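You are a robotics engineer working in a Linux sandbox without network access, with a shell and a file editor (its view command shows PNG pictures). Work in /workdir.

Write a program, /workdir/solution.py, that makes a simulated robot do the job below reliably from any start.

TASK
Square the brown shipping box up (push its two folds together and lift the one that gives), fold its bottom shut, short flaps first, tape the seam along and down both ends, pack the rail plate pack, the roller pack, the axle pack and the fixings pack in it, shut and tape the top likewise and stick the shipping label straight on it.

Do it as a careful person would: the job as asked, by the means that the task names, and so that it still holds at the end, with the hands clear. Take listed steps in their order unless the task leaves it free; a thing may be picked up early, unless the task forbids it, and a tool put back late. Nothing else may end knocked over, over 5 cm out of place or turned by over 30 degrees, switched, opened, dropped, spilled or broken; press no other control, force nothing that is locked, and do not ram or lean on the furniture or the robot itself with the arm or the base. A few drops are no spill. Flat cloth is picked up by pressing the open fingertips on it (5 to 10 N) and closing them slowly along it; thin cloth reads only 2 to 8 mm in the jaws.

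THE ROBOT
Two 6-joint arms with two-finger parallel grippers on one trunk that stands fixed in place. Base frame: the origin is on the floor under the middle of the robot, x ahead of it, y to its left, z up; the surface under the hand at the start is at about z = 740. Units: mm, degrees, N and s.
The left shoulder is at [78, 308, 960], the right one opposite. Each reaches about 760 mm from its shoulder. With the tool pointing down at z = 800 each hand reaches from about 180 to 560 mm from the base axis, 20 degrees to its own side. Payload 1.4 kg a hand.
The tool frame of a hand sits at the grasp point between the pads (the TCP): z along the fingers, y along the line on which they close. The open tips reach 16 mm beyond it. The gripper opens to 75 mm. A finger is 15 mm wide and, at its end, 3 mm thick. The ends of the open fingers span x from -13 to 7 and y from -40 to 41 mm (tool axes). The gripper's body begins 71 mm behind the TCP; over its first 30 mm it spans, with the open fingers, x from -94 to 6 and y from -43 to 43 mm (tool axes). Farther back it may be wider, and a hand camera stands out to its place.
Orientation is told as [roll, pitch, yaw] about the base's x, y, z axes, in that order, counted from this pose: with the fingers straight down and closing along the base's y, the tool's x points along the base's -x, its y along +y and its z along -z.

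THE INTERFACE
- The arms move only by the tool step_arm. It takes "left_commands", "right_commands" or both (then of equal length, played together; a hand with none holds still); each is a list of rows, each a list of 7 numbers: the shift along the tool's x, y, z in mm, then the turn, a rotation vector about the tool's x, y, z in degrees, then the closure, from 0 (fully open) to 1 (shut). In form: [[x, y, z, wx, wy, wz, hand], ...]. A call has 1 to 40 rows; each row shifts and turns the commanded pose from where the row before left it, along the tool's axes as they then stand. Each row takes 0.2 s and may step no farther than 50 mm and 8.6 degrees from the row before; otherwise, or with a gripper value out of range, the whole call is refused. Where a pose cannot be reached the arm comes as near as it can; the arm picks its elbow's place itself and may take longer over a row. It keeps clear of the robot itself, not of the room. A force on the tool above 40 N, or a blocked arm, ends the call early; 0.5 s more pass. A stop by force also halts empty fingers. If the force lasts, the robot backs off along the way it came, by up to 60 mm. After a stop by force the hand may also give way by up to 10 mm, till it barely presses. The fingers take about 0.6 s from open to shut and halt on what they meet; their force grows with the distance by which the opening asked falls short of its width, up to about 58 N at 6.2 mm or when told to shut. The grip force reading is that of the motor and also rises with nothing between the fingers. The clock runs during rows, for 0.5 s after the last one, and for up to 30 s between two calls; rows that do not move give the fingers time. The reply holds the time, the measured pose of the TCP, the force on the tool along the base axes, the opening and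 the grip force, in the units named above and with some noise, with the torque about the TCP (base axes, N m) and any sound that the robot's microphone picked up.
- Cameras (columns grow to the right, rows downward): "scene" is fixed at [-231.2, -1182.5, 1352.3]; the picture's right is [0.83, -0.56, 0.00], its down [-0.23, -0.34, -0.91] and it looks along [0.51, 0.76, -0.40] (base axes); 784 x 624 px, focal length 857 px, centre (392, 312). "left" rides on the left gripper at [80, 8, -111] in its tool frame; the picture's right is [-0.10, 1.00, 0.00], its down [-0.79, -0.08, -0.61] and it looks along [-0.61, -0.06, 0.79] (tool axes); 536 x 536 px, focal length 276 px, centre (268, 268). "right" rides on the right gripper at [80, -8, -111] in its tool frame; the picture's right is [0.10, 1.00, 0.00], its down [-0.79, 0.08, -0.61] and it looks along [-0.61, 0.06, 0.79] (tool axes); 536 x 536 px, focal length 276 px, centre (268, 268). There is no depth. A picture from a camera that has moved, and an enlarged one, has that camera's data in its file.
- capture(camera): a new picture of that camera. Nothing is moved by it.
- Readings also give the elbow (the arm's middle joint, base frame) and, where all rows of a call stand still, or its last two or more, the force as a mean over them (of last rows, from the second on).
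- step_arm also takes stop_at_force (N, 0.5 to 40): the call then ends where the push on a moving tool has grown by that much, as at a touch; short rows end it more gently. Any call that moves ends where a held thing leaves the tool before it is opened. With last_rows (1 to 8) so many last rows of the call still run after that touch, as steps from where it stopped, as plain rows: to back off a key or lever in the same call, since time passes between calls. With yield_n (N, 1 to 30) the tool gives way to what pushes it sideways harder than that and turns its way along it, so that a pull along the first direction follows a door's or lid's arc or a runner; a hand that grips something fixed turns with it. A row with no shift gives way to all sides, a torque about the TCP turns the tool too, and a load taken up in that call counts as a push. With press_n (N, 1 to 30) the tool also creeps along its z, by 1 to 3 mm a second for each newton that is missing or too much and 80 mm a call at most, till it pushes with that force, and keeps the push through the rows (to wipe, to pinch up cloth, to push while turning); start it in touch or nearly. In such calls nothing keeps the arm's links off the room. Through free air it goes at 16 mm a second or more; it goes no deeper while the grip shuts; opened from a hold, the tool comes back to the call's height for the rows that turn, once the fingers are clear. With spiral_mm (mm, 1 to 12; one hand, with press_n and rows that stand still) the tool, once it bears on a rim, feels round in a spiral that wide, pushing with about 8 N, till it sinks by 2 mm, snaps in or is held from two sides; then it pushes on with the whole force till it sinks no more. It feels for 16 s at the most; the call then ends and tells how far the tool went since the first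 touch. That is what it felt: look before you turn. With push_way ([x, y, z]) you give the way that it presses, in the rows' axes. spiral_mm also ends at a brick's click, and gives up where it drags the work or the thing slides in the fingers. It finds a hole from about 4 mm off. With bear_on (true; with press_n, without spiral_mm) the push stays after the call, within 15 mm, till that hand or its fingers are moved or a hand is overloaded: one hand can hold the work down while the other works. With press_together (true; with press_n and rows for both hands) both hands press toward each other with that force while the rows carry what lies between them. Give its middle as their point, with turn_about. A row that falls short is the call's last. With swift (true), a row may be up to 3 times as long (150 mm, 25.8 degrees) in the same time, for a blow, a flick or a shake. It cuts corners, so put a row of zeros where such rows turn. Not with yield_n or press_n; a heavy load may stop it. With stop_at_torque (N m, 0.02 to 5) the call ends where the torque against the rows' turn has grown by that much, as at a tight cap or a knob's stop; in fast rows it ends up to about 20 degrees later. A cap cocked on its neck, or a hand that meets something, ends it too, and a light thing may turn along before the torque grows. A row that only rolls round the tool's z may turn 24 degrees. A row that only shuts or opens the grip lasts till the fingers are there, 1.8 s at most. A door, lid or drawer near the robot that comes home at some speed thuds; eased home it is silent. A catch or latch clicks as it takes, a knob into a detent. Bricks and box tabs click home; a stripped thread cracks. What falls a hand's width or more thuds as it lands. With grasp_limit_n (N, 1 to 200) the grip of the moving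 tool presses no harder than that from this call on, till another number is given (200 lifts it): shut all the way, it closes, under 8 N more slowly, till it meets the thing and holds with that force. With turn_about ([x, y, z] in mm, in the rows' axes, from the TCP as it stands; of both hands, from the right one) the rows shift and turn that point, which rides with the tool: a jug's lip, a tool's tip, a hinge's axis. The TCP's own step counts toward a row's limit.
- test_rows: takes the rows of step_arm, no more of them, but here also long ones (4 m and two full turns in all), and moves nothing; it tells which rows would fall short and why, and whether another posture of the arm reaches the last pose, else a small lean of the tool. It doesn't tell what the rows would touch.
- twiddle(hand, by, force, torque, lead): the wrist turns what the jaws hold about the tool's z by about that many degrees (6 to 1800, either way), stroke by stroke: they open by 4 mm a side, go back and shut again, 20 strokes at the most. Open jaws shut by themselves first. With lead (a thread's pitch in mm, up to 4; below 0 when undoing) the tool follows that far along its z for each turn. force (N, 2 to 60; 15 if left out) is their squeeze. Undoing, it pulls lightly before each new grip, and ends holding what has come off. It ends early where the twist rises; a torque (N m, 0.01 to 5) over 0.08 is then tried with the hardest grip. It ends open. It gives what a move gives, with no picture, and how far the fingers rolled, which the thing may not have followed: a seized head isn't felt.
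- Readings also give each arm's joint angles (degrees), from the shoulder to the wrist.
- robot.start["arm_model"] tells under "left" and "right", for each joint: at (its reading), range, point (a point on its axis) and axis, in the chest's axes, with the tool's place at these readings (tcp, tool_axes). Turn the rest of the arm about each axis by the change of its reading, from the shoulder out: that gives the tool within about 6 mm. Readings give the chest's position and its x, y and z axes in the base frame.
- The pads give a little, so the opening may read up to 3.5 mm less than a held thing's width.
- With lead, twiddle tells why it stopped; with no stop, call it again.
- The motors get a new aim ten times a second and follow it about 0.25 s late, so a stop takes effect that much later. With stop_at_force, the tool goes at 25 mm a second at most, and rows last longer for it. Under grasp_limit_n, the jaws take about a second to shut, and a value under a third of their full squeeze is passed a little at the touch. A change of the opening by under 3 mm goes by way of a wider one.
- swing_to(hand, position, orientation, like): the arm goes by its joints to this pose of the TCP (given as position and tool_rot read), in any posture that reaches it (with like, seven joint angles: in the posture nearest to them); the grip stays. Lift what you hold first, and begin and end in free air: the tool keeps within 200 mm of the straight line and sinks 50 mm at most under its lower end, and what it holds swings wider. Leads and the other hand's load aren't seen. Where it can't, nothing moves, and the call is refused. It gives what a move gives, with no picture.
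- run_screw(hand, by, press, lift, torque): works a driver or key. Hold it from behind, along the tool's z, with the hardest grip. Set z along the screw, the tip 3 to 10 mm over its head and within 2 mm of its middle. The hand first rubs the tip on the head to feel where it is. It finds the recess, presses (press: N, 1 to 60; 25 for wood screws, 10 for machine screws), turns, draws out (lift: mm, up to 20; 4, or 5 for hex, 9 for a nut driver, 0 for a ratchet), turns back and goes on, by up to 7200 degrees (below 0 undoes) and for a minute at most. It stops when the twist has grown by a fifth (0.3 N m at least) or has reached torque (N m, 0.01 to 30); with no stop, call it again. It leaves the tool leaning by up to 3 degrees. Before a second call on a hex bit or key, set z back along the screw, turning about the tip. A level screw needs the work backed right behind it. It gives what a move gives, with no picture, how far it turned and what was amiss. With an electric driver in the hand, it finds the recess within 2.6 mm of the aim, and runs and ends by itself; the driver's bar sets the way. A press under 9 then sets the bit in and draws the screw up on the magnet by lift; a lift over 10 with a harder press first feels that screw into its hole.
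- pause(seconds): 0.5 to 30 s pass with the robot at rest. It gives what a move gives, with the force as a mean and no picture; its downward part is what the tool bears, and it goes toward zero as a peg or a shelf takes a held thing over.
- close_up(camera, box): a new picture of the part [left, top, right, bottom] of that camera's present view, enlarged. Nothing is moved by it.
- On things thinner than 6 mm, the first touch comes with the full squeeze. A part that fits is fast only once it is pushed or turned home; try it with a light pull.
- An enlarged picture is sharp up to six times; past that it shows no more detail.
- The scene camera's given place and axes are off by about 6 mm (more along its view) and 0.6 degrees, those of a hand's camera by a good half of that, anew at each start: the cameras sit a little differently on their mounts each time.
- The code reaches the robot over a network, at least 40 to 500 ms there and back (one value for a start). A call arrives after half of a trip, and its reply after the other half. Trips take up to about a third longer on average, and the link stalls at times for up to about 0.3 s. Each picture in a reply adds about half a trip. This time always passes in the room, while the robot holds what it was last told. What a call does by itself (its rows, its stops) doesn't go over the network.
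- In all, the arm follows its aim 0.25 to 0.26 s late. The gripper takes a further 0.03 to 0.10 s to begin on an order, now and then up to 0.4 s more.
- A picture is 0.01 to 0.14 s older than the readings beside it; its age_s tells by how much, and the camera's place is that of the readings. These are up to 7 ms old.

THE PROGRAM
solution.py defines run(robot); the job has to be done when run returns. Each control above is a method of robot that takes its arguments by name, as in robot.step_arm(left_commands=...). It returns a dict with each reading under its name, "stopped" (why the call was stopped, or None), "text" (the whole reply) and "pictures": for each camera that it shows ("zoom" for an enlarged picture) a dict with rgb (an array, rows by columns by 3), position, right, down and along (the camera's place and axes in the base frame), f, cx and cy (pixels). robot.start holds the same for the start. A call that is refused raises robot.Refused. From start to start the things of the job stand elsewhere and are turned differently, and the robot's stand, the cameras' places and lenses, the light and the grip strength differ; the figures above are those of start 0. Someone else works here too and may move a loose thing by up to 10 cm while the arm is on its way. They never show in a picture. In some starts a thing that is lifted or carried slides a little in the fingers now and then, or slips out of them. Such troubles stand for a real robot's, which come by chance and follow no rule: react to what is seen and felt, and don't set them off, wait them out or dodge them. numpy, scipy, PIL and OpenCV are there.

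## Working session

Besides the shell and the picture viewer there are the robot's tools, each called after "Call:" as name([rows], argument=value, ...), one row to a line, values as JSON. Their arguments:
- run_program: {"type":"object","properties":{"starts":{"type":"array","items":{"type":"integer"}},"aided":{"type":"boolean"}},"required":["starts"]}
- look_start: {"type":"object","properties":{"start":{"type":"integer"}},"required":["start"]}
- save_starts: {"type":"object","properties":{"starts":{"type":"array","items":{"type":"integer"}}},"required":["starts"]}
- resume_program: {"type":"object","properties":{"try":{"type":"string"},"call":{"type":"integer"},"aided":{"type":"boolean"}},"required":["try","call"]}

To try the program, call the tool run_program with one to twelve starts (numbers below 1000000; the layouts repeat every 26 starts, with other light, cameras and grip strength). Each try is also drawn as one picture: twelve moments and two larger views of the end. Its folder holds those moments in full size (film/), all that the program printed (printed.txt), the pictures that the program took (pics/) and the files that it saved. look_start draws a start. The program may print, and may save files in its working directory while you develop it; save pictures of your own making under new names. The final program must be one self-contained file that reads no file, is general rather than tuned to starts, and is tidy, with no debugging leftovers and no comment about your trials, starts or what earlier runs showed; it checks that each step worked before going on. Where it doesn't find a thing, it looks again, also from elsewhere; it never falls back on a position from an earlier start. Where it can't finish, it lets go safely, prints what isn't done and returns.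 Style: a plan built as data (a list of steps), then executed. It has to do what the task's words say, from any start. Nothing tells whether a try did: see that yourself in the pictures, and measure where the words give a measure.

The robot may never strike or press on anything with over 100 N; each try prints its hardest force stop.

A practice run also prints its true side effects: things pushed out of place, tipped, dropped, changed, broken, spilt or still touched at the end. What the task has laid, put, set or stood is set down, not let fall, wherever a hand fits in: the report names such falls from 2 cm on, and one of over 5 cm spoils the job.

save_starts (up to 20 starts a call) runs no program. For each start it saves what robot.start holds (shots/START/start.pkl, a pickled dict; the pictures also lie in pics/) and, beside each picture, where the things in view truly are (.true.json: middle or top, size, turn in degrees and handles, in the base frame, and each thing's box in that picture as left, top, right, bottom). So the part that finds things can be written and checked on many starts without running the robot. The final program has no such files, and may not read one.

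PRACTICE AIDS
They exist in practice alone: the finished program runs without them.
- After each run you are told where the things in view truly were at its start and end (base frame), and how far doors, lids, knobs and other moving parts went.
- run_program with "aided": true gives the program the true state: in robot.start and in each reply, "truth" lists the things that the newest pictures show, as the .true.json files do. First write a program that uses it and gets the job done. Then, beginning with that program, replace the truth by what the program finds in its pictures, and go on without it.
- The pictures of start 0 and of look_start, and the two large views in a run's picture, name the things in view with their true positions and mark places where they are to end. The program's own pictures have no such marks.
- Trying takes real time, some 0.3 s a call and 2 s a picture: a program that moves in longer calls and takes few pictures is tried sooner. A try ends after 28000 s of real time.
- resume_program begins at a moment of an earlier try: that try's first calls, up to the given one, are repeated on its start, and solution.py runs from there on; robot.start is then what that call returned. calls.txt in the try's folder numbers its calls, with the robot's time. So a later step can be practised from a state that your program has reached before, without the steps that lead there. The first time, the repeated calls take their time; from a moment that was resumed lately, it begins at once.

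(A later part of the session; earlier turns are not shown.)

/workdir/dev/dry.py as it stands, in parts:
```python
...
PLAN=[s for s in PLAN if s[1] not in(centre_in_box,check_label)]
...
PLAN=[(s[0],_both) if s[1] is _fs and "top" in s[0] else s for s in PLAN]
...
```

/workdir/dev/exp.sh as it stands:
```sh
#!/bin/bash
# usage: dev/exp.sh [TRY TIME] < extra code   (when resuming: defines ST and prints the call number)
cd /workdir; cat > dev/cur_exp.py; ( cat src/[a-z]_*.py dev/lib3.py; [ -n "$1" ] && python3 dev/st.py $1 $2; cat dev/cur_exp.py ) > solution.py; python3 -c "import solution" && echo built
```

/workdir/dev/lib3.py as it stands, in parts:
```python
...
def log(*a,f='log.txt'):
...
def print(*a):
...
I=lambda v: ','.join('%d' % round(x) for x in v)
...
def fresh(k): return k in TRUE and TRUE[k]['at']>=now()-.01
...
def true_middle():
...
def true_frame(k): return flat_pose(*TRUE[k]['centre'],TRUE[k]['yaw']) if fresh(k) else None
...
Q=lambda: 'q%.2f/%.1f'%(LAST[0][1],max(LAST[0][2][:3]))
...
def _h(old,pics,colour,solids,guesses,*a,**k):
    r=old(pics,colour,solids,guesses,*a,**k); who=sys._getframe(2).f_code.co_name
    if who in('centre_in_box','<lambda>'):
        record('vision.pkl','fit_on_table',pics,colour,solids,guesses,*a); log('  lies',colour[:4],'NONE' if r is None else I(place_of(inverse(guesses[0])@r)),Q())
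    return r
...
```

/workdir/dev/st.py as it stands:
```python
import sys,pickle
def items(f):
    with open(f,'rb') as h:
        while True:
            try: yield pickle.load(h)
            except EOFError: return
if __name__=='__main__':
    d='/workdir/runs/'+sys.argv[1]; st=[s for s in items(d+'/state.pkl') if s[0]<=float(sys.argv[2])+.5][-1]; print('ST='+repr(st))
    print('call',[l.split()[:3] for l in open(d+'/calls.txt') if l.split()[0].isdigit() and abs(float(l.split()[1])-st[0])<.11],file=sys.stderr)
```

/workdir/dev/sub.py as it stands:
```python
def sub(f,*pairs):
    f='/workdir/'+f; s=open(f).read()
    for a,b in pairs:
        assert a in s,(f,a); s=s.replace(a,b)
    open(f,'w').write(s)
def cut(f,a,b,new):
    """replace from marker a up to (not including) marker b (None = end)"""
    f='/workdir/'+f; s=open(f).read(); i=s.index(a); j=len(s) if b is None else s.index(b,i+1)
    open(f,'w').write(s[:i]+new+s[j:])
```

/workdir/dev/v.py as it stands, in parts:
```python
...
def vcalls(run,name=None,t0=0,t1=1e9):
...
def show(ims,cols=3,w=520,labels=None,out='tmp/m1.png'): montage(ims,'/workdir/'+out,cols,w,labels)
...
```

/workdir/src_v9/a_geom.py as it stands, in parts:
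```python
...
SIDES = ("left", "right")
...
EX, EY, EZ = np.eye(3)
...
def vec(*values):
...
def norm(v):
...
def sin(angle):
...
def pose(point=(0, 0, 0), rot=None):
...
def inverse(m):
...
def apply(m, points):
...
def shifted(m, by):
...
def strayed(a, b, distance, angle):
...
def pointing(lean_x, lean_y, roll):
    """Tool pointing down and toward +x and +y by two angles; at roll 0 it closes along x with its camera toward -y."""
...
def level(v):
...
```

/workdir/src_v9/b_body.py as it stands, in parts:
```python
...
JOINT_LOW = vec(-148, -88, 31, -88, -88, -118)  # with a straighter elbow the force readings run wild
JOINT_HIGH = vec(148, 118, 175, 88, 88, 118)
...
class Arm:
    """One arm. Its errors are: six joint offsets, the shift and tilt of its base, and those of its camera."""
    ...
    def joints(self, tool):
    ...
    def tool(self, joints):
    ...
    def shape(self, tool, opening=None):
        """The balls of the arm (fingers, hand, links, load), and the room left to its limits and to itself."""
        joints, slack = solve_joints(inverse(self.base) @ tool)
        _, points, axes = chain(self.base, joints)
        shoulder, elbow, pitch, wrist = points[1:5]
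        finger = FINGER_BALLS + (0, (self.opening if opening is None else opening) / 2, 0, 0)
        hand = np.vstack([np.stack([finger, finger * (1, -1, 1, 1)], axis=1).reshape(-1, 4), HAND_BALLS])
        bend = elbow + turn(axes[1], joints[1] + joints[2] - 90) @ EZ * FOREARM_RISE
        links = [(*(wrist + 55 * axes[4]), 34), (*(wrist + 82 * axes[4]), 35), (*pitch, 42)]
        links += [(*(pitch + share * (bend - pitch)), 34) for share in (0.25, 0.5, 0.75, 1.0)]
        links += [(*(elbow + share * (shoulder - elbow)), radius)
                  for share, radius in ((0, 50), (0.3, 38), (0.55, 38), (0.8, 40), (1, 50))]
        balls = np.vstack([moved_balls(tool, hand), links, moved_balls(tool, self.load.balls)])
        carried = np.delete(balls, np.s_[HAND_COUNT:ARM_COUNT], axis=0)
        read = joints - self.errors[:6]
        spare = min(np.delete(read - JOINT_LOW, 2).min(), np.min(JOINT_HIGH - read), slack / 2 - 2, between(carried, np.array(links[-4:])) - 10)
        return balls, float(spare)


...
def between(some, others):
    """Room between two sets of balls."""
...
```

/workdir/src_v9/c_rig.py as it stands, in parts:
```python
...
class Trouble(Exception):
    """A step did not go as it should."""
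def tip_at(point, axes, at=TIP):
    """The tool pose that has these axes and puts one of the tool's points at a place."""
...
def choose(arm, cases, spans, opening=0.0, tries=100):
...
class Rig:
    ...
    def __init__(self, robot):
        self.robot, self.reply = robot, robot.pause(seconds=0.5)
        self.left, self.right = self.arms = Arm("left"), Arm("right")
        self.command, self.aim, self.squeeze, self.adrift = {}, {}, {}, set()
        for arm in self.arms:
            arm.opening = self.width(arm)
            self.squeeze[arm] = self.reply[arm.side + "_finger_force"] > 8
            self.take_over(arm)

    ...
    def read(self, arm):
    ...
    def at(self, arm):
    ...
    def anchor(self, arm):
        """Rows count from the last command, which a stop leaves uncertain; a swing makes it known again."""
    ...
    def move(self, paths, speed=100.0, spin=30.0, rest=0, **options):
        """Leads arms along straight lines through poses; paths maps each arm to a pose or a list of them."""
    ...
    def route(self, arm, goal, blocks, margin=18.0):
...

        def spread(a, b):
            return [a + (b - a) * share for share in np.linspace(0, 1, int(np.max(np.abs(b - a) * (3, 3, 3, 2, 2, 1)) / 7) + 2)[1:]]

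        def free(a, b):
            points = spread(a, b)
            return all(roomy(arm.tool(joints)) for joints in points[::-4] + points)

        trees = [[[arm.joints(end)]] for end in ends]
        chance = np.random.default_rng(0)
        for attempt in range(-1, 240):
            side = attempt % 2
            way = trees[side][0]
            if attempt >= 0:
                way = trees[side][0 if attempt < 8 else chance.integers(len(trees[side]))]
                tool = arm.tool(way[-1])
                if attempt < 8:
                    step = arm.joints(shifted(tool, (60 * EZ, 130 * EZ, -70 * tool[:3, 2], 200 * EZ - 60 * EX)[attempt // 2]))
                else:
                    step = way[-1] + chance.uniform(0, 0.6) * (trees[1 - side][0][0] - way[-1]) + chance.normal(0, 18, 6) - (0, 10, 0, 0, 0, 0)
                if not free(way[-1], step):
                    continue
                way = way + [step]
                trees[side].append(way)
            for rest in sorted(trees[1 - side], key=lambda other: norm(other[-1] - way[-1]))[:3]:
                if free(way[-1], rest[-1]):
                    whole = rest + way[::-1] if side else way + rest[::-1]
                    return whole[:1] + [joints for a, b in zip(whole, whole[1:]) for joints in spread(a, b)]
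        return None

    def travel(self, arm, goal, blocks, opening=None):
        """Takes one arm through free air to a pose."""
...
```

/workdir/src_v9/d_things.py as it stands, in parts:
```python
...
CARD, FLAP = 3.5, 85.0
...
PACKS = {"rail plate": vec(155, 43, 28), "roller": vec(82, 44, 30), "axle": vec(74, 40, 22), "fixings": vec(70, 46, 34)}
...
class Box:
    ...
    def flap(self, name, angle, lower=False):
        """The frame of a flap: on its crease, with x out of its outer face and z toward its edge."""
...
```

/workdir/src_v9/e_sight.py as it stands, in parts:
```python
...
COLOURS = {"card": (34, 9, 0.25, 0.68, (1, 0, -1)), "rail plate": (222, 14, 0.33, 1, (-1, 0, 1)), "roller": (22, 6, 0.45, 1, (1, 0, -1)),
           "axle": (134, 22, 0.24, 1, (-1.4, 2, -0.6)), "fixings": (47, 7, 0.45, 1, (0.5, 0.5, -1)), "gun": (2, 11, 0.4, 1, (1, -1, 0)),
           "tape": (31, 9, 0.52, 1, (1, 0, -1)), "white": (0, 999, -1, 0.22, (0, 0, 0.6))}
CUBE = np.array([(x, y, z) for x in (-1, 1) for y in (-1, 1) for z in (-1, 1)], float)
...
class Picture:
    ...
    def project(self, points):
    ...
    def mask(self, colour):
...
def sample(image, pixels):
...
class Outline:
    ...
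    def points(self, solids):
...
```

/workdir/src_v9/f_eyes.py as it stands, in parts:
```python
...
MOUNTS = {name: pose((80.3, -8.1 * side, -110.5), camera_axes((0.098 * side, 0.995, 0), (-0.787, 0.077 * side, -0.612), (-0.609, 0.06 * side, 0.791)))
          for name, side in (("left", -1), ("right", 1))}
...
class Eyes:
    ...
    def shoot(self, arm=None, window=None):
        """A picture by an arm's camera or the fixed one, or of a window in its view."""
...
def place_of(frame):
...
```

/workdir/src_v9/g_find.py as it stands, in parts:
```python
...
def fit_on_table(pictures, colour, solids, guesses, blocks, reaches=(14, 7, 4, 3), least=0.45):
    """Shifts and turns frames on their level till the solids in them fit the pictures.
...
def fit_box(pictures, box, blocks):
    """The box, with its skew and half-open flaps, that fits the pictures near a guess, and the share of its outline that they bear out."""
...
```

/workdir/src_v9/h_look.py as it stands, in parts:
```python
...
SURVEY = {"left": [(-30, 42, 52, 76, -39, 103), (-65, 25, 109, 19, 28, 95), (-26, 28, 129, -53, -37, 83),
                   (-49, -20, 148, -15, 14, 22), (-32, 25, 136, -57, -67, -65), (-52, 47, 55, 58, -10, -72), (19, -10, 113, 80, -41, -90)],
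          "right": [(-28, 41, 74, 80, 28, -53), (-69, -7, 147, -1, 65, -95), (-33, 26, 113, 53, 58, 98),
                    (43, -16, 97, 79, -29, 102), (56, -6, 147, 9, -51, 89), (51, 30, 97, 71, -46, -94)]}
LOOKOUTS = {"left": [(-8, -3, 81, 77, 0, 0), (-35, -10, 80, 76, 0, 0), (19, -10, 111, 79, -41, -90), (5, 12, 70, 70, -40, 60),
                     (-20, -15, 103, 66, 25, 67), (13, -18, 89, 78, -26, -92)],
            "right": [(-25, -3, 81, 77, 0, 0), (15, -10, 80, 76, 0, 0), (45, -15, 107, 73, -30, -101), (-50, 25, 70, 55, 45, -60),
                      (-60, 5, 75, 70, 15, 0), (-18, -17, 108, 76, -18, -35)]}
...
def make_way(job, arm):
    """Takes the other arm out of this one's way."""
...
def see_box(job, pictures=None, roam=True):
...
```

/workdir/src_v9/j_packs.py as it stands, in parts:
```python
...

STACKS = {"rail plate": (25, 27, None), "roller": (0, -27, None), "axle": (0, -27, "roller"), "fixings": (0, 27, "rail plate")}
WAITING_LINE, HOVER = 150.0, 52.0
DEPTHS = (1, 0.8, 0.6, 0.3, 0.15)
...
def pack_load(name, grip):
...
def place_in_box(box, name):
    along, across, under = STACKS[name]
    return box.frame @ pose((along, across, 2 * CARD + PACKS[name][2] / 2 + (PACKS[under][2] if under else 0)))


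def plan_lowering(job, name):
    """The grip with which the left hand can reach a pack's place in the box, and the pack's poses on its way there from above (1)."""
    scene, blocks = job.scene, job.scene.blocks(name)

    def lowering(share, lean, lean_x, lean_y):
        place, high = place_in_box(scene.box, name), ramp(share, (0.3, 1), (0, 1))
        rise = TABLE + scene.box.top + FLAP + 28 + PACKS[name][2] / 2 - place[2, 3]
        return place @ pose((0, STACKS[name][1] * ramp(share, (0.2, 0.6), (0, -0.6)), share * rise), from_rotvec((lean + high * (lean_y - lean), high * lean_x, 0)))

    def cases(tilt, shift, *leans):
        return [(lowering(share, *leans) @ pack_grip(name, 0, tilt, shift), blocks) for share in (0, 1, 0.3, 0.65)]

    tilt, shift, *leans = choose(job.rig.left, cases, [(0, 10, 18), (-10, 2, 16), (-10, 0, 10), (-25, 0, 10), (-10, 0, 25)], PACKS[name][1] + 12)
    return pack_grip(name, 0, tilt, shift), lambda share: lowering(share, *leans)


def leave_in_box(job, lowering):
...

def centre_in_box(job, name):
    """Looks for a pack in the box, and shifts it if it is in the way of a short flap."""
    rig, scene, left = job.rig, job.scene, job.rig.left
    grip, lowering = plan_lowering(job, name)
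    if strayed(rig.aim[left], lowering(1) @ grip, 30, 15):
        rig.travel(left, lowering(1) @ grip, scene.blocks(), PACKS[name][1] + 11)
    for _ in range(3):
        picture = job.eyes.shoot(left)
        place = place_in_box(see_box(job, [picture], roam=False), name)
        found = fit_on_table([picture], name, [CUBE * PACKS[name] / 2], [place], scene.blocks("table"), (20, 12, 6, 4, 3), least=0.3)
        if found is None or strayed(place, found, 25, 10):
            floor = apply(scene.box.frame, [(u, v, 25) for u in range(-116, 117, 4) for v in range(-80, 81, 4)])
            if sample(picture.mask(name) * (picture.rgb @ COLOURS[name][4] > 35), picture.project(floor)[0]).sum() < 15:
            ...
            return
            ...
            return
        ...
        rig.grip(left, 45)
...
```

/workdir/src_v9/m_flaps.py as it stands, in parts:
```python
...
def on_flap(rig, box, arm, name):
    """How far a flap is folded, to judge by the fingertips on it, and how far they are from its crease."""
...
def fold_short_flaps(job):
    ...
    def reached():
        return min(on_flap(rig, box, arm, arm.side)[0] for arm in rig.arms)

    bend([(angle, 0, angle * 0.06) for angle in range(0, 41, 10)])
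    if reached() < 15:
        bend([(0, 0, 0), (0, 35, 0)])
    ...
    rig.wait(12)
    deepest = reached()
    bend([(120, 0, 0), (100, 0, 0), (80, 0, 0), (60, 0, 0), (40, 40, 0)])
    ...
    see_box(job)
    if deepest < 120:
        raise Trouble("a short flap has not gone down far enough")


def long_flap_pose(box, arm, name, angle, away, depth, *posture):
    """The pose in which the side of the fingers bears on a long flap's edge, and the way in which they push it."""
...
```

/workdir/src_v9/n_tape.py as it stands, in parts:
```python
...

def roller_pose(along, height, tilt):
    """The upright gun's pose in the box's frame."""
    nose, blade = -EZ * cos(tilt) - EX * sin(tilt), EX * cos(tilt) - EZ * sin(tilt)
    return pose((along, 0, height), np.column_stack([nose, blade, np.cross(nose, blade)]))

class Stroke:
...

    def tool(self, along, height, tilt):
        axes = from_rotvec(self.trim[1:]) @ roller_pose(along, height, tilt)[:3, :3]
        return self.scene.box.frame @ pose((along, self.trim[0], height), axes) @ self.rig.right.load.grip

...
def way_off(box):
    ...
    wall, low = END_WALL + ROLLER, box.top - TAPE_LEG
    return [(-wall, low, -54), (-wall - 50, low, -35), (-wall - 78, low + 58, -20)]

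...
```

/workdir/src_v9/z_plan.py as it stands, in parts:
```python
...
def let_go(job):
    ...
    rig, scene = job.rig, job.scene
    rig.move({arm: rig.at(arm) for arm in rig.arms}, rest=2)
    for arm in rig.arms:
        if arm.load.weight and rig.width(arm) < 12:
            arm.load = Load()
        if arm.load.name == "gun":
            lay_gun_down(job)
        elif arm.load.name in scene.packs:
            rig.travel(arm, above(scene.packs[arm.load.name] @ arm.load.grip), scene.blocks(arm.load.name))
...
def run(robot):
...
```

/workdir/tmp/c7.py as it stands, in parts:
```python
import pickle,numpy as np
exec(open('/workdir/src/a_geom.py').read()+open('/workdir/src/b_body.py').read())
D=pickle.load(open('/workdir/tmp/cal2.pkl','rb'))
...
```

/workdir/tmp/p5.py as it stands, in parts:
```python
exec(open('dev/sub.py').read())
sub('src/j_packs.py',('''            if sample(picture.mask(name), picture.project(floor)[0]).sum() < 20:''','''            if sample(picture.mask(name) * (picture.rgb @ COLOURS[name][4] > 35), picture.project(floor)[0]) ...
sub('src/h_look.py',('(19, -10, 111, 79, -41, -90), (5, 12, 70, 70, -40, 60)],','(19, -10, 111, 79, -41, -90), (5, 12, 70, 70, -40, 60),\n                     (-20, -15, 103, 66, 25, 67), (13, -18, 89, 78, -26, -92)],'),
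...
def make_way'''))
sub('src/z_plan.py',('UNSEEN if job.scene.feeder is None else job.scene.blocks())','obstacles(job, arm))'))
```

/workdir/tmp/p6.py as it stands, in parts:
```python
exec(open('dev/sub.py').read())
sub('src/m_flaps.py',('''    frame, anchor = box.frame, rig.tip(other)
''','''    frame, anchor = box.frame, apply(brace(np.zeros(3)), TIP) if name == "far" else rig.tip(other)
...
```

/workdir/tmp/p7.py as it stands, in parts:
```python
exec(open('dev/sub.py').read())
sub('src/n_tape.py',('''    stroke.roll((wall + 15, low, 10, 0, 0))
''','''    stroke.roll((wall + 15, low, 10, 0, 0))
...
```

```bash
cd /workdir && cat > tmp/t1.py <<'E'
exec(open('dev/v.py').read())
import re
old=fit
def run_(run):
    L=open('runs/%s/log.txt'%run).read().splitlines()
    ts=[int(l.split()[0]) for l in L if ' lies fixi' in l or ' lies axle' in l]
    for t in sorted(set(ts)):
        l=[l for l in L if l.startswith('%d   box 1'%t)]
        if not l or 'err' not in l[0]: continue
        est=vec(*l[0].split()[4].split(',')); e=vec(*re.search(r'err (\S+)',l[0])[1].split(',')); true=est-e
        for _,_,(pics,guesses,blocks) in vcalls(run,'find_box',t,t):
            out=[]
            for fixed in (0,1):
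                b=guesses[0]
                if fixed:
                    b.skew=-2.4
                    globals()['fit']=lambda p,c,s,g,sp,*a: old(p,c,s,g,(*sp[:3],0.01),*a)
                r,q=fit_box(pics,b,blocks); globals()['fit']=old
                out.append('%s s%.1f q%.2f'%(np.round(place_of(r.frame)-true,1),r.skew,q))
            print(run[4:],t,*out); break
for d in sorted(glob.glob('runs/069_*')): run_(d.split('/')[1])
E
python3 tmp/t1.py; sed -n 95,194p src/e_sight.py
```

```text
start101 955 [ 0.6 -4.9  0.1] s-1.9 q0.95 [ 0.5 -4.9  0.1] s-2.4 q0.95
start101 972 [ 0.6 -5.5  0.2] s-1.7 q0.95 [ 0.8 -5.4 -0.1] s-2.4 q0.91
start101 1010 [ 2.3 -3.3  0.1] s-2.4 q0.95 [ 2.3 -3.3  0.1] s-2.4 q0.95
start101 1027 [ 0.5 -2.5 -0. ] s-2.3 q0.98 [ 0.5 -2.6 -0. ] s-2.4 q0.98
start101 1044 [ 2.4 -1.6  0.2] s-2.2 q1.00 [ 2.4 -1.6  0.1] s-2.4 q1.00
start116 722 [ 3.1 -6.1  0. ] s-2.4 q1.00 [ 3.1 -6.1  0. ] s-2.4 q1.00
start116 774 [ 3.4 -5.1 -0.2] s-2.4 q1.00 [ 3.4 -5.1 -0.2] s-2.4 q1.00
start76 702 [ 0.2 -5.2  0.4] s-3.3 q0.97 [ 0.2 -5.2  0.6] s-2.4 q1.00
start76 762 [ 1.1 -2.1  0.4] s-3.5 q0.94 [ 1.1 -2.1  0.5] s-2.4 q0.94
start77 701 [ 0.3 -4.1  0.2] s-3.4 q1.00 [ 0.2 -4.2  0.5] s-2.4 q1.00
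start77 731 [ 1.2 -3.2  1.5] s-3.4 q1.00 [ 1.2 -3.1  1.6] s-2.4 q1.00
start78 787 [ 0.5 -1.4  0.2] s-2.8 q1.00 [ 0.5 -1.3  0.3] s-2.4 q1.00
start78 878 [2.1 1.4 1.1] s-3.4 q1.00 [2.1 1.7 1. ] s-2.4 q1.00
start81 682 [-4.8 -2.5 -0. ] s-3.1 q1.00 [-4.8 -2.5  0.1] s-2.4 q1.00
start81 738 [-6.1 -1.7  0.3] s-3.5 q1.00 [-6.2 -1.4  0.4] s-2.4 q1.00
start83 833 [ 1.5 -3.7  0.3] s-2.8 q1.00 [ 1.5 -3.9  0.4] s-2.4 q1.00
start83 895 [ 1.6 -2.7  0.2] s-3.1 q0.96 [ 1.6 -2.5  0.2] s-2.4 q0.98
start84 718 [ 1.9 -2.5  0.4] s-3.1 q0.97 [ 1.8 -2.7  0.6] s-2.4 q0.98
start84 750 [ 1.1 -1.8  0.2] s-3.3 q1.00 [ 1.  -1.8  0.3] s-2.4 q1.00
start84 763 [ 1.7 -3.4  0. ] s-3.1 q0.93 [ 1.7 -3.3  0.1] s-2.4 q0.95
start86 711 [ 3.2 -8.3  0.4] s-4.2 q0.87 [ 2.3 -8.6  1.2] s-2.4 q1.00
start86 739 [ 3.  -8.1 -1.2] s-4.6 q0.95 [ 2.9 -7.9 -1. ] s-2.4 q0.95
start86 753 [ 2.1 -7.9 -1.4] s-4.2 q0.98 [ 2.1 -7.6 -1. ] s-2.4 q1.00
start97 754 [ 4.5 -3.5  0.2] s-3.2 q0.97 [ 4.5 -3.6  0.4] s-2.4 q1.00
start97 814 [ 5.4 -1.   0.2] s-3.3 q0.84 [ 5.4 -1.   0.3] s-2.4 q0.88
start97 828 [ 4.1 -1.5  0.3] s-3.0 q0.93 [ 4.1 -1.6  0.4] s-2.4 q0.93
start98 760 [ 2.9 -3.1 -0.3] s-2.3 q1.00 [ 2.9 -3.3 -0.3] s-2.4 q1.00
start98 797 [ 4.1 -1.   0.3] s-2.3 q1.00 [ 4.1 -1.   0.3] s-2.4 q1.00
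    layers, best = np.dstack([np.nan_to_num(view), np.isfinite(view)]).astype(np.float32), (-1.0, np.eye(4))

    def mean(area):
        total, seen = cv2.split(cv2.filter2D(layers, -1, np.float32(area / area.sum()), borderType=cv2.BORDER_CONSTANT))
        return total / np.where(seen > 0.4, seen, np.nan), seen

    for yaw in yaws:
        u, v = x * cos(yaw) + y * sin(yaw), y * cos(yaw) - x * sin(yaw)
        within, around = (np.array([(u > a) & (v > b) & (u < c) & (v < d) for a, b, c, d in areas]) for areas in (inside, outside))
        high, seen = np.min([mean(area) for area in within], axis=0)
        contrast = np.nan_to_num(high - mean(around.any(axis=0) & ~within.any(axis=0))[0]) * (1 + seen) * allowed
        at = np.unravel_index(np.argmax(contrast), contrast.shape)
        if contrast[at] > best[0]:
            best = contrast[at], flat_pose(MAP_X[at], MAP_Y[at], TABLE, yaw)
    return best[1]


class Outline:
    """Points along the outline of some convex solids in a picture, and the edges of a colour found near them."""

    def __init__(self, picture, colour, solids, reach, blocks, lone, play, shift):
        pixels, depth = picture.project(np.vstack(solids))
        self.picture, self.play = picture, play * (1 + depth.mean() / 350)
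        cover, marks, first = np.zeros(picture.rgb.shape[:2], np.uint8), [], 0
        for solid in solids if depth.min() > 20 else []:
            ring = first + cv2.convexHull(np.float32(pixels[first:first + len(solid)]), returnPoints=False).ravel()
            cv2.fillConvexPoly(cover, np.int32(np.round(pixels[ring])), 1)
            for a, b in zip(ring, np.roll(ring, -1)):
                count = round(norm(solid[a - first] - solid[b - first]) / 8)
                marks += [(a, b, (k + 0.5) / count) for k in range(count)]
            first += len(solid)
        marks = np.reshape(marks, (-1, 3))
        self.ends, self.shares = marks[:, :2].astype(int), marks[:, 2:]
        self.normals = (pixels[self.ends[:, 1]] - pixels[self.ends[:, 0]])[:, ::-1] * (1, -1)
        self.normals /= np.linalg.norm(self.normals, axis=1)[:, None] + 1e-9
        points = self.points(solids)
        self.edges, depth = picture.project(points)
        self.scale, self.expected = depth / picture.focal, 0
        if len(marks):
            self.keep(picture.sees(points, blocks) & (sample(cover, self.edges + 2.5 * self.normals) == 0))
            self.expected = len(self.edges)
        if self.expected:
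            self.edges += self.play * shift / self.scale[:, None]
            self.seek(colour, reach, lone)

    def points(self, solids):
        ends = np.vstack(solids)[self.ends]
        return ends[:, 0] + self.shares * (ends[:, 1] - ends[:, 0])

    def keep(self, which):
        self.ends, self.shares, self.normals, self.edges, self.scale = (
            values[which] for values in (self.ends, self.shares, self.normals, self.edges, self.scale))

    def seek(self, colour, reach, lone):
        """Moves each point across the outline to where the colour falls off; lone tells that it does not go on beyond."""
        reaches = np.maximum(reach / self.scale, 2.5)[:, None]
        steps = np.arange(-int(min(reaches.max(), 120)) - 4, int(min(reaches.max(), 120)) + 4.1, 0.5)
        lines, aside = self.edges[:, None] + steps[:, None] * self.normals[:, None], (self.normals[:, ::-1] * (1, -1))[:, None]
        rgb, mask = (np.mean([sample(image, lines + k * aside) for k in (-2, -1, 0, 1, 2)], axis=0)
                     for image in (self.picture.rgb, self.picture.mask(colour)))
        key = rgb @ COLOURS[colour][4]
        fall = sum(np.roll(key, k, axis=1) - np.roll(key, -k, axis=1) for k in (1, 2)) / 2
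        merit = fall * np.roll(mask, 5, axis=1) * (1 - 0.75 * lone * np.roll(mask, -6, axis=1)) * np.clip(2 - 2 * (steps / reaches) ** 2, 0, 1)
        best = np.argmax(merit, axis=1)[:, None]
        peak = np.take_along_axis(fall, best, axis=1)
        weights = np.maximum(fall - 0.5 * peak, 0) * (np.abs(steps - steps[best]) < 2.1) + 1e-9
        self.edges = self.edges + self.normals * (weights @ steps / weights.sum(axis=1))[:, None]
        self.keep((peak[:, 0] > 6) & (merit.max(axis=1) > 2.5))

    def misfit(self, solids):
        return np.sum((self.picture.project(self.points(solids))[0] - self.edges) * self.normals, axis=1) * self.scale


def fit(pictures, colour, shape, guess, spread, reaches, blocks=(), lone=True, play=True):
    """Adjusts the numbers that make a shape till its outline lies on the edges of its colour; with play the pictures may shift against each other.

    Gives the numbers, the share of the outline that is borne out, and how unsure each number is."""
    guess, spread, count = np.array(guess, float), np.array(spread, float), len(guess)
    change = np.zeros(count + 2 * len(pictures))

    def misfits(change):
        solids = shape(guess + change[:count] * spread)
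        return np.concatenate([[]] + [outline.misfit(solids) for outline in outlines]) + shifts @ change[count:]

    for reach in reaches:
        outlines = [Outline(picture, colour, shape(guess + change[:count] * spread), reach, blocks, lone, play and len(pictures) > 1, shift)
                    for picture, shift in zip(pictures, change[count:].reshape(-1, 2))]
        grain = np.maximum(np.concatenate([[]] + [outline.scale for outline in outlines]), 1)
        shifts = block_diag(np.zeros((0, 0)), *(outline.normals * outline.play for outline in outlines))
        off, step = misfits(change), np.zeros(len(change))
        slopes = np.column_stack([(misfits(change + 0.01 * axis) - off) * 100 for axis in np.eye(count, len(change))] + [shifts])
        for _ in range(8):
            weights = 1 / (1 + ((off + slopes @ step) / np.maximum(reach / 4, grain)) ** 2) / (4 * grain ** 2 + reach ** 2 / 4)
            firmness = (slopes.T * weights) @ slopes + np.eye(len(change))
            step = -np.linalg.solve(firmness, (slopes.T * weights) @ off + change)
        change += step
    borne = np.sum(np.abs(misfits(change)) < 1.5 + grain) / max(12, sum(outline.expected for outline in outlines))
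    return guess + change[:count] * spread, borne, spread * np.sqrt(np.diag(np.linalg.inv(firmness))[:count])
```

```bash
cd /workdir && cat > tmp/t2.py <<'E'
exec(open('dev/v.py').read())
ims=[]
for run,t in (('069_start86',753),('069_start116',774)):
    for _,_,(pics,guesses,blocks) in vcalls(run,'find_box',t,t):
        p=pics[0]; r,q=fit_box(pics,guesses[0],blocks)
        im=cv2.resize(cv2.imread(p.file)[...,::-1],None,fx=1.5,fy=1.5)
        def line(a,b,c):
            pts=p.project(np.linspace(a,b,20))[0]*1.5
            cv2.polylines(im,[np.int32(pts)],False,c,1)
        for z,c in ((7,(255,0,0)),(r.top-7,(0,0,255)),(r.top-7+85,(0,255,0))):
            P=apply(r.frame,[(120*a+85*b*sin(r.skew)*-1*0,85*b,z) for a,b in ((1,1),(1,-1),(-1,-1),(-1,1))])
            for i in range(4): line(P[i],P[i-1],c)
        ims.append(im); break
show(ims,2,800)
E
python3 tmp/t2.py
```

```text
(no output)
```

View /workdir/tmp/m1.png

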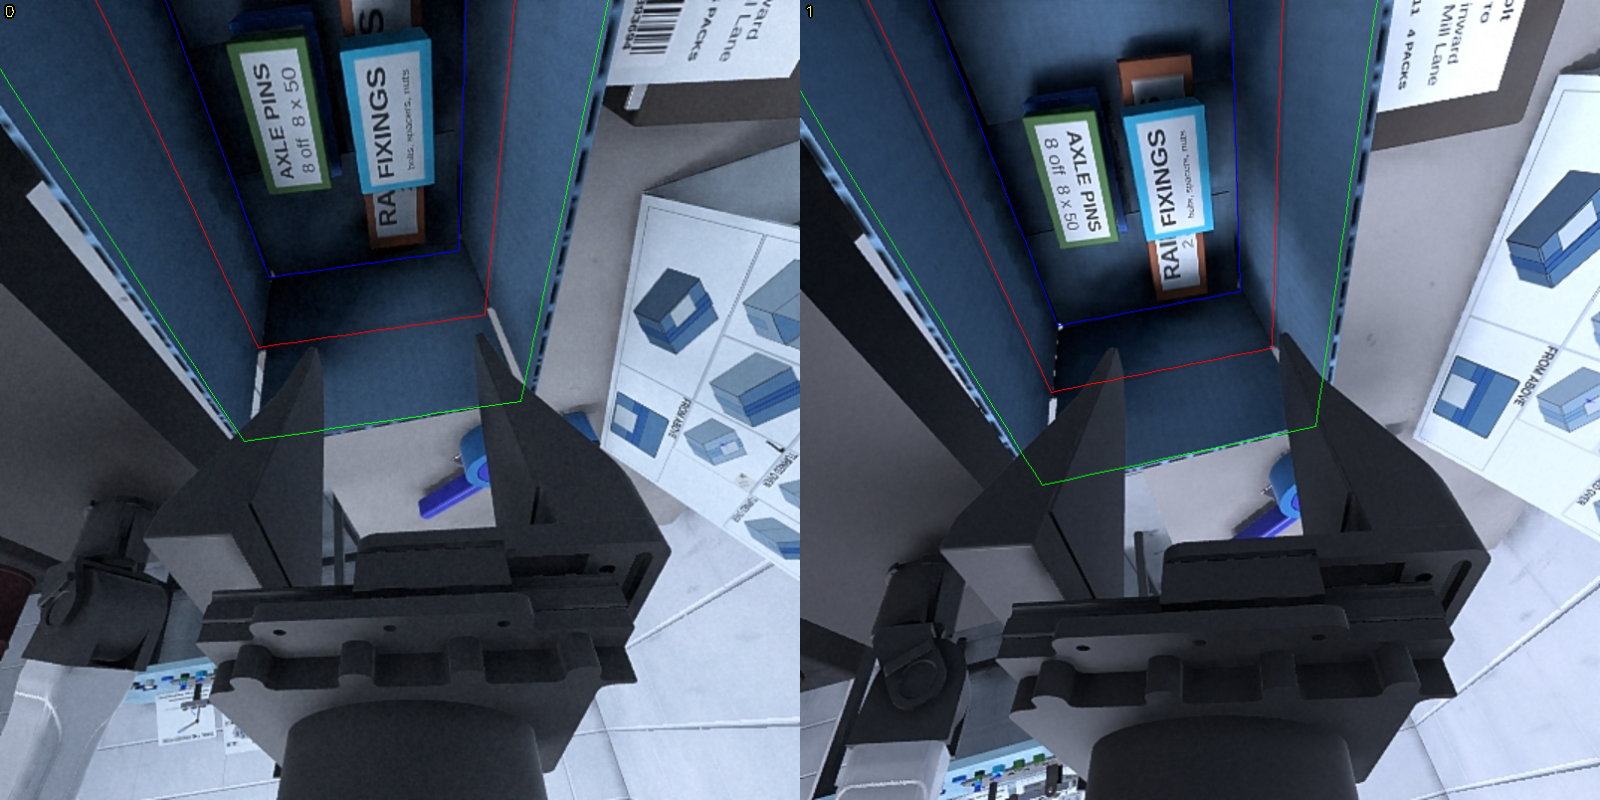

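```bash
cd /workdir; grep -A40 '== tape_seam' runs/069_start79/log.txt | cut -c1-330 | sed -n 8,40p; cat dev/dry.py | head -80
```

```text
454   in_hand  gun 0,0,0 0,0,0
472 == check_gun_in_hand (925)
472   in_hand  gun 0,0,0 0,0,0
492 !! text right hand out of reach, approached as far as the arm can: row 8 (row 8: the arm would meet the other arm; short by 21.0 mm and 4.0 degrees)
492 !! Trouble: a pose was out of reach @tape_seam>roll_tape_on>move
492 == let_go (960)
500 !! text right hand out of reach, approached as far as the arm can: row 22 (row 22: joint 4 at its end (1 is at the shoulder); short by 11.0 mm and 2.0 degrees)
500 !! Trouble: a pose was out of reach @let_go>lay_gun_down>travel>move
500 == let_go (973)
501 !! text right hand out of reach, approached as far as the arm can: row 1 (row 1: joint 4 at its end (1 is at the shoulder); short by 15.0 mm and 3.0 degrees)
501 !! Trouble: a pose was out of reach @let_go>move
501 == let_go (975)
502 !! text right hand out of reach, approached as far as the arm can: row 1 (row 1: joint 4 at its end (1 is at the shoulder); short by 14.0 mm and 3.0 degrees)
502 !! Trouble: a pose was out of reach @let_go>move
502 !! Not done: tape the bottom; turn the box over; put the rail plate pack in; see that the rail plate pack lies right; put the roller pack in; see that the roller pack lies right; put the axle pack in; see that the axle pack lies right; put the fixings pack in; see that the fixings pack lies right; fold the top's short flaps;
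# kinematic dry run of the whole plan with perfect sight: python3 dev/dry.py LAYOUT...
exec(open('/workdir/dev/scan.py').read())
import traceback,os
_p=Arm.pressing; NOTES=[]
def pressing(a,tool,*x,**k):
    T=_p(a,tool,*x,**k); v=a.shape(T)[1]
    if v<0: NOTES.append(('press-'+a.side[0],round(v),sys._getframe(1).f_code.co_name))
    return tool
Arm.pressing=pressing; Arm.against_load=lambda a,t,g:t
_b=best_posture
def best_posture(*a,**k):
    Arm.pressing=_p
    try: return _b(*a,**k)
    finally: Arm.pressing=pressing
def choose(arm,*a,**k):
    p,r=best_posture(arm,*a,**k)
    if sys._getframe(1).f_code.co_name=='plan_bracing' and arm.side=='left': print('   brace',round(r),p.round())
    if r<2: NOTES.append(('choose-'+arm.side[0],round(r),sys._getframe(1).f_code.co_name))
    return p
class Mock:
    class Refused(Exception): pass
    def __init__(s):
        s.r=dict(text='',stopped=None,time=0.); s.A={k:Arm(k) for k in SIDES}; s.T={k:s.A[k].read_pose(lookout(s.A[k])) for k in SIDES}; s.job=None
        for k in SIDES: s.r.update({k+'_width':0,k+'_finger_force':0,k+'_wrist_force':[0,0,0]})
    def step_arm(s,left_commands=None,right_commands=None,**kw):
        g=s.job.rig; f=sys._getframe(2); tag=f.f_code.co_name+':%d'%f.f_lineno*0
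        while f.f_code.co_name in('travel','settle','jaws','grip','roll'): f=f.f_back
        tag=f.f_code.co_name
        for i in range(len(left_commands or right_commands)):
            s.r['time']+=.2
            for k,rows in (('left',left_commands),('right',right_commands)):
                if rows: r=rows[i]; s.T[k]=s.T[k]@small_pose(r[:6]); s.r[k+'_width']=75*(1-r[6])
            if i%2: continue
            sh={A.side:A.shape(A.true_pose(s.T[A.side])) for A in g.arms}
            bl=s.job.scene.blocks(*[A.load.name for A in g.arms],'label','box' if tag in('carry_box','square_box','bend','push_long_flap','fold_long_flap','squeeze') else '')
            for k,v in (('reach-l',sh['left'][1]),('reach-r',sh['right'][1]),('arms',between(sh['left'][0][:ARM_COUNT],sh['right'][0])),*[('hit-'+k[0],clearances(sh[k][0][FINGER_COUNT:ARM_COUNT],bl).min()) for k in SIDES],
                        *[('load-'+k[0],clearances(sh[k][0],s.job.scene.fixtures()).min()) for k in SIDES]):
                if v<0: NOTES.append((k,round(v),tag))
        s.r['time']+=.7
        return s.pause(0)
    def pause(s,seconds):
        s.r['time']+=seconds
        for k in SIDES:
            s.r[k+'_position']=list(s.T[k][:3,3]); s.r[k+'_tool_rot']=list(Rotation.from_matrix(s.T[k][:3,:3]@TOOL_DOWN).as_euler('xyz',degrees=True))
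        return dict(s.r)
see_pack=lambda job,name,*a,**k:job.scene.packs[name]
see_gun=lambda job,*a,**k:job.scene.gun
PLAN=[s for s in PLAN if s[1] not in(centre_in_box,check_label)]
_d=swing_handle_in
def swing_handle_in(job): _d(job); print('  swing'); job.scene.gun=job.scene.gun@pose((-100,50,0),turn(EZ,-25))@pose((100,-50,0))
expect_gun=check_pack_in_hand=check_gun_in_hand=check_label=lambda *a:None
see_box=lambda job,*a,**k:job.scene.box
seek=lambda job,*a,**k:job.scene.feeder
taped=fit_on_table=lambda *a,**k:True
views=lambda *a:[[]]
_fs=fold_short_flaps
def _both(job): spread_long_flaps(job); _fs(job)
PLAN=[(s[0],_both) if s[1] is _fs and "top" in s[0] else s for s in PLAN]
label_in_fingers=lambda job: job.rig.at(job.rig.left)@inverse(job.rig.left.load.grip)@pose(114*EX)
_g=Rig.grip
def grip(g,arm,f):
    _g(g,arm,f); l=sys._getframe(1).f_locals; arm.opening=l.get('width',22 if 'side' not in l else 2)-2; return arm.opening
Rig.grip=grip
_r=Stroke.roll
def roll(s,*st,**k):
    p=_r(s,*st,**k)
    return p-(10*(p[2]>s.scene.box.top+8 and p[0]>130),0,5*(p[0]<-145))
Stroke.roll=roll
_s=open('/workdir/dev/lib3.py').read(); exec(_s[_s.index('def explain'):_s.index("@hook(Rig,'travel')")]); I=lambda v: ','.join('%d' % round(x) for x in v)
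_t=Rig.travel
def travel(g,arm,goal,blocks,*a):
    try: _t(g,arm,goal,blocks,*a)
    except Trouble as t: raise Trouble('no way '+explain(g,arm,goal,blocks))
Rig.travel=travel
def dry_job(n):
    m=Mock(); job=m.job=NS(rig=Rig(m),scene=layout(n).scene,eyes=NS(shoot=lambda *a:0,look=lambda *a:0),manages=lambda *a:True); return job
def dry_step(job,text,f,*a):
    NOTES.clear(); t=time.time(); t0=job.rig.reply['time']; err=''
    try: f(job,*a)
    except Trouble as e: err='TROUBLE %s @%s'%(e,[x.name for x in traceback.extract_tb(e.__traceback__)][-3:])
```

```bash
cd /workdir && cat > tmp/e1.py <<'E'
exec(open('dev/sub.py').read())
sub('src/n_tape.py',
('def roller_pose(along, height, tilt):','def roller_pose(along, height, tilt, aside=0):'),
('    return pose((along, 0, height), np.column_stack([nose','    return pose((along, aside, height), np.column_stack([nose'),
('    def tool(self, along, height, tilt):','    def tool(self, along, height, tilt, aside=0):'),
('pose((along, self.trim[0], height), axes)','pose((along, self.trim[0] + aside, height), axes)'),
('(-wall - 78, low + 58, -20)]','(-wall - 78, low + 58, -20, -50)]'))
sub('src/b_body.py',
('''        spare = min(np.delete(read - JOINT_LOW, 2).min(), np.min(JOINT_HIGH - read), slack / 2 - 2, between(carried, np.array(links[-4:])) - 10)
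''','''        spare = min(np.delete(read - JOINT_LOW, 2).min(), np.min(JOINT_HIGH - read), slack / 2 - 2, norm(level(wrist - points[0])) / 2 - 45,
                    between(carried, np.array(links[-4:])) - 10)
'''))
sub('src/c_rig.py',
('''        self.command, self.aim, self.squeeze, self.adrift = {}, {}, {}, set()
''','''        self.command, self.aim, self.squeeze, self.adrift, self.chance = {}, {}, {}, set(), np.random.default_rng(0)
'''),
('''        trees = [[[arm.joints(end)]] for end in ends]
        chance = np.random.default_rng(0)
''','''        def straightened(way):
            for i in range(len(way) - 2, 0, -1):
                if free(way[i - 1], way[i + 1]):
                    del way[i]
            return way[:1] + [joints for a, b in zip(way, way[1:]) for joints in spread(a, b)]

        trees, chance = [[[arm.joints(end)]] for end in ends], self.chance
'''),
('''                    whole = rest + way[::-1] if side else way + rest[::-1]
                    return whole[:1] + [joints for a, b in zip(whole, whole[1:]) for joints in spread(a, b)]
''','''                    return straightened(rest + way[::-1] if side else way + rest[::-1])
'''))
sub('src/z_plan.py',
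('''    rig.move({arm: rig.at(arm) for arm in rig.arms}, rest=2)
    for arm in rig.arms:
        if arm.load.weight''','''    try:
        rig.move({arm: rig.at(arm) for arm in rig.arms}, rest=2)
    except Trouble:
        for arm in rig.arms:
            rig.anchor(arm)
    for arm in rig.arms:
        if arm.load.weight'''))
sub('src/j_packs.py',
('''    scene, blocks = job.scene, job.scene.blocks(name)

    def lowering''','''    scene, blocks = job.scene, job.scene.blocks(name, "box") + job.scene.box.blocks(left=0, right=0)

    def lowering'''))
cut('src/j_packs.py','def centre_in_box',None,'''def look_into_box(job):
    """A picture from over the box's near side, which shows both its ends alike."""
    box, left, blocks = job.scene.box, job.rig.left, job.scene.blocks()

    def viewing(back, up, *lean):
        return box.frame @ tip_at((0, -back, box.top + FLAP + up), pointing(*lean, 0), MOUNTS["left"][:3, 3])

    manner = choose(left, lambda *manner: [(viewing(*manner), blocks)], [(85, 110, 135), (165, 180, 220), (-4, 0, 14), (-8, 0, 12)], tries=40)
    job.rig.travel(left, viewing(*manner), blocks, 0)
    return job.eyes.shoot(left)


def shift_in_box(job, name, by):
    """Shifts a pack that lies near its place along the box."""
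    rig, left = job.rig, job.rig.left
    grip, lowering = plan_lowering(job, name)
    rig.travel(left, lowering(1) @ grip, job.scene.blocks(), PACKS[name][1] + 11)
    rig.move({left: [lowering(share) @ grip for share in (*DEPTHS, 0)]}, rest=1)
    rig.grip(left, 45)
    left.load = pack_load(name, shifted(grip, ((inverse(lowering(0)) @ rig.at(left))[0, 3] + by - grip[0, 3]) * EX))
    leave_in_box(job, lowering)


def centre_in_box(job, name):
    """Looks for a pack in the box, and shifts it if it is in the way of a short flap."""
    scene = job.scene
    for _ in range(3):
        picture = look_into_box(job)
        place = place_in_box(see_box(job, [picture], roam=False), name)
        found = fit_on_table([picture], name, [CUBE * PACKS[name] / 2], [place], scene.blocks("table"), (20, 12, 6, 4, 3), least=0.3)
        if found is None or strayed(place, found, 25, 10):
            floor = apply(scene.box.frame, [(u, v, 25) for u in range(-116, 117, 4) for v in range(-80, 81, 4)])
            if sample(picture.mask(name) * (picture.rgb @ COLOURS[name][4] > 35), picture.project(floor)[0]).sum() < 15:
                raise Trouble("the %s pack is not in the box" % name)
            return
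        off = (inverse(place) @ found)[0, 3]
        if abs(off) < STACKS[name][3]:
            return
        shift_in_box(job, name, -off)


''')
sub('src/j_packs.py',
('''STACKS = {"rail plate": (25, 27, None), "roller": (0, -27, None), "axle": (0, -27, "roller"), "fixings": (0, 27, "rail plate")}''',
'''# Each has its place along and across the box, the pack under it, and how far along it may lie from that place.
STACKS = {"rail plate": (25, 27, None, 6), "roller": (0, -27, None, 8), "axle": (0, -27, "roller", 3), "fixings": (0, 27, "rail plate", 2)}'''),
('    along, across, under = STACKS[name]','    along, across, under, _ = STACKS[name]'))
sub('src/m_flaps.py',
('''        return min(on_flap(rig, box, arm, arm.side)[0] for arm in rig.arms)
''','''        return min((on_flap(rig, box, arm, arm.side)[0], arm.outward) for arm in rig.arms)
'''),
('    if reached() < 15:','    if reached()[0] < 15:'),
('    deepest = reached()','    deepest, end = reached()'),
('''    if deepest < 120:
''','''    if deepest < 120:
        if box.turns == 3 and deepest > 95:
            make_way(job, rig.left)
            shift_in_box(job, "fixings" if deepest < 114 else "axle", -5 * end)
'''))
E
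python3 tmp/e1.py; grep -A9 '== fold_short_flaps' runs/069_start86/moves.txt | tail -32 | cut -c1-200; tail -c 300 src/j_packs.py | cat -A | tail -4; head -3 src/k_square.py
```

```text
874 == fold_short_flaps (1569)
874   choose left 24 51,28,1,90,-6
880 travel L -164,5,157 F0,0,0 | b?/89/90/90
880   choose right 24 49,29,4,88,2
885 travel R 165,4,157 F0,0,0 
885   box 3 T3 366,-19,-92 s-2 90,90,0,0 err 2,1,0 q0.36/29.3 W87 b89/89/90/90 t95/65/0/0
888 bend L -81,4,146 F0,0,0 R 81,-4,148 F0,0,0 
890 bend L -76,4,47 F2,1,1 R 47,24,78 F-3,-1,9 | t148/109/0/0
891 bend L -83,3,43 F2,-1,2 R 47,24,78 F-4,0,11 | t154/109/0/0
908 bend L -115,6,171 F1,1,0 R 116,-1,171 F0,0,0 | t95/65/0/0
--
916 == fold_short_flaps (1635)
916   choose left 24 51,28,-1,90,-3
923 travel L -164,4,155 F1,-1,0 | b?/89/90/90
923   choose right 24 52,29,4,88,-1
927 travel R 166,-1,158 F1,0,-1 
927   box 3 T3 363,-24,-93 s-1 90,90,0,0 err -1,-5,0 q0.13/25.7 W87 b?/89/90/90 t95/65/0/0
930 bend L -81,2,144 F-1,0,0 R 82,-6,148 F0,-1,0 
933 bend L -77,0,45 F2,0,2 R 45,21,80 F-4,-1,10 | t146/109/0/0
934 bend L -87,-2,39 F4,0,2 R 45,22,79 F-5,0,12 | t155/109/0/0
950 bend L -115,3,167 F1,0,-1 R 115,-2,170 F0,0,0 | t95/65/0/0
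--
959 == fold_short_flaps (1703)
959   choose left 24 51,28,-1,90,-4
965 travel L -164,3,155 F1,-2,-1 | b?/89/90/90
965   choose right 24 52,29,4,88,-1
970 travel R 165,-1,157 F1,1,1 
970   box 3 T3 363,-26,-95 s0 0,0,0,0 err -1,-6,-2 q0.78/1.3 W87 b89/89/90/90 t95/65/0/0
972 bend L -81,1,146 F0,-2,0 R 82,-5,147 F0,-3,0 
975 bend L -77,2,47 F3,2,1 R 43,21,80 F-4,-1,10 | t144/109/0/0
976 bend L -88,-2,40 F2,0,2 R 43,22,79 F-4,-2,11 | t154/109/0/0
992 bend L -116,4,169 F0,0,0 R 115,-1,171 F-1,0,-1 | t95/65/0/0
            return$
        shift_in_box(job, name, -off)$
$
$
# ---------------------------------------------------------------- squaring the box up

TIP_CORNERS = np.array([(x, y, 0) for x in (-7, 7) for y in (-3, 3)], float)
```

```bash
cd /workdir && python3 - <<'E'
exec(open('dev/sub.py').read())
sub('dev/dry.py',("PLAN=[s for s in PLAN if s[1] not in(centre_in_box,check_label)]","def _centre(job,name): look_into_box(job); name=='fixings' and shift_in_box(job,name,3)\nPLAN=[(s[0],_centre,s[2]) if s[1] is centre_in_box else s for s in PLAN if s[1] is not check_label]"))
sub('dev/lib3.py',("I(place_of(inverse(guesses[0])@r)),Q())","I(place_of(inverse(guesses[0])@r)),Q(),*(['true',np.round(place_of(inverse(true_middle())@true_frame(colour+' pack'))[:2]-STACKS[colour][:2],1)] if colour in STACKS and fresh(colour+' pack') and true_middle() is not None else []))"))
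E
cat > tmp/t3.py <<'E'
exec(open('dev/v.py').read())
for s in SIDES:
    A=Arm(s)
    print(s,[round(A.shape(A.tool(vec(*q)),0)[1]) for q in SURVEY[s]+LOOKOUTS[s]])
E
python3 tmp/t3.py; (python3 dev/dry.py 2 7 11 > tmp/d1.txt 2>&1 &) ; python3 dev/dry.py 4 15 16 > tmp/d2.txt 2>&1; sleep 5; cat tmp/d1.txt tmp/d2.txt | cut -c1-220
```

```text
left [12, 23, 35, 27, 21, 15, 8, 11, 12, 9, 18, 22, 10]
right [8, 23, 20, 9, 28, 17, 11, 12, 15, 28, 18, 12]
   brace 29 [ 37. -22. -27.]
   brace 29 [ 34. -18. -22.]
2 sim 868 cpu 54 (452, -229, -74) (429, -150, -74) (365, -20, -92) (380, -150, -57) (365, -20, -92) (380, -150, -57)
   brace 29 [ 37. -22. -27.]
   brace 29 [ 37. -13. -58.]
7 sim 857 cpu 55 (400, -300, -69) (382, -252, -69) (365, -20, -92) (380, -150, -57) (365, -20, -92) (380, -150, -57)
   brace 24 [ 50. -11. -70.]
   brace 27 [ 43.  -7. -70.]
11 sim 922 cpu 62 (511, -204, -93) (511, -198, -93) (449, -20, -92) (449, -165, -57) (449, 40, -92) (449, -150, -57) (449, -240, -62)
   brace 29 [ 39. -17. -10.]
   brace 29 [ 37. -15.  -9.]
4 sim 860 cpu 60 (342, -199, -86) (336, -117, -86) (365, -20, -92) (365, -180, -62) (365, -20, -92) (365, -150, -67)
   brace 23 [ 50.  -8. -70.]
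   brace 27 [ 49. -19. -70.]
15 sim 875 cpu 53 (515, -169, -96) (523, -87, -96) (453, -20, -92) (453, -165, -57) (423, 0, -92) (453, -150, -57)
   brace 29 [ 37. -22. -27.]
  swing
   brace 29 [ 37. -22. -27.]
16 sim 901 cpu 59 (434, -300, -76) (414, -220, -76) (393, -20, -92) (393, -150, -53) (393, -20, -84) (393, -150, -57)
```

```bash
cd /workdir && echo | dev/exp.sh && python3 -c "import ast;ast.parse(open('solution.py').read())" && cp -r src src_v10
```

```text
built
```

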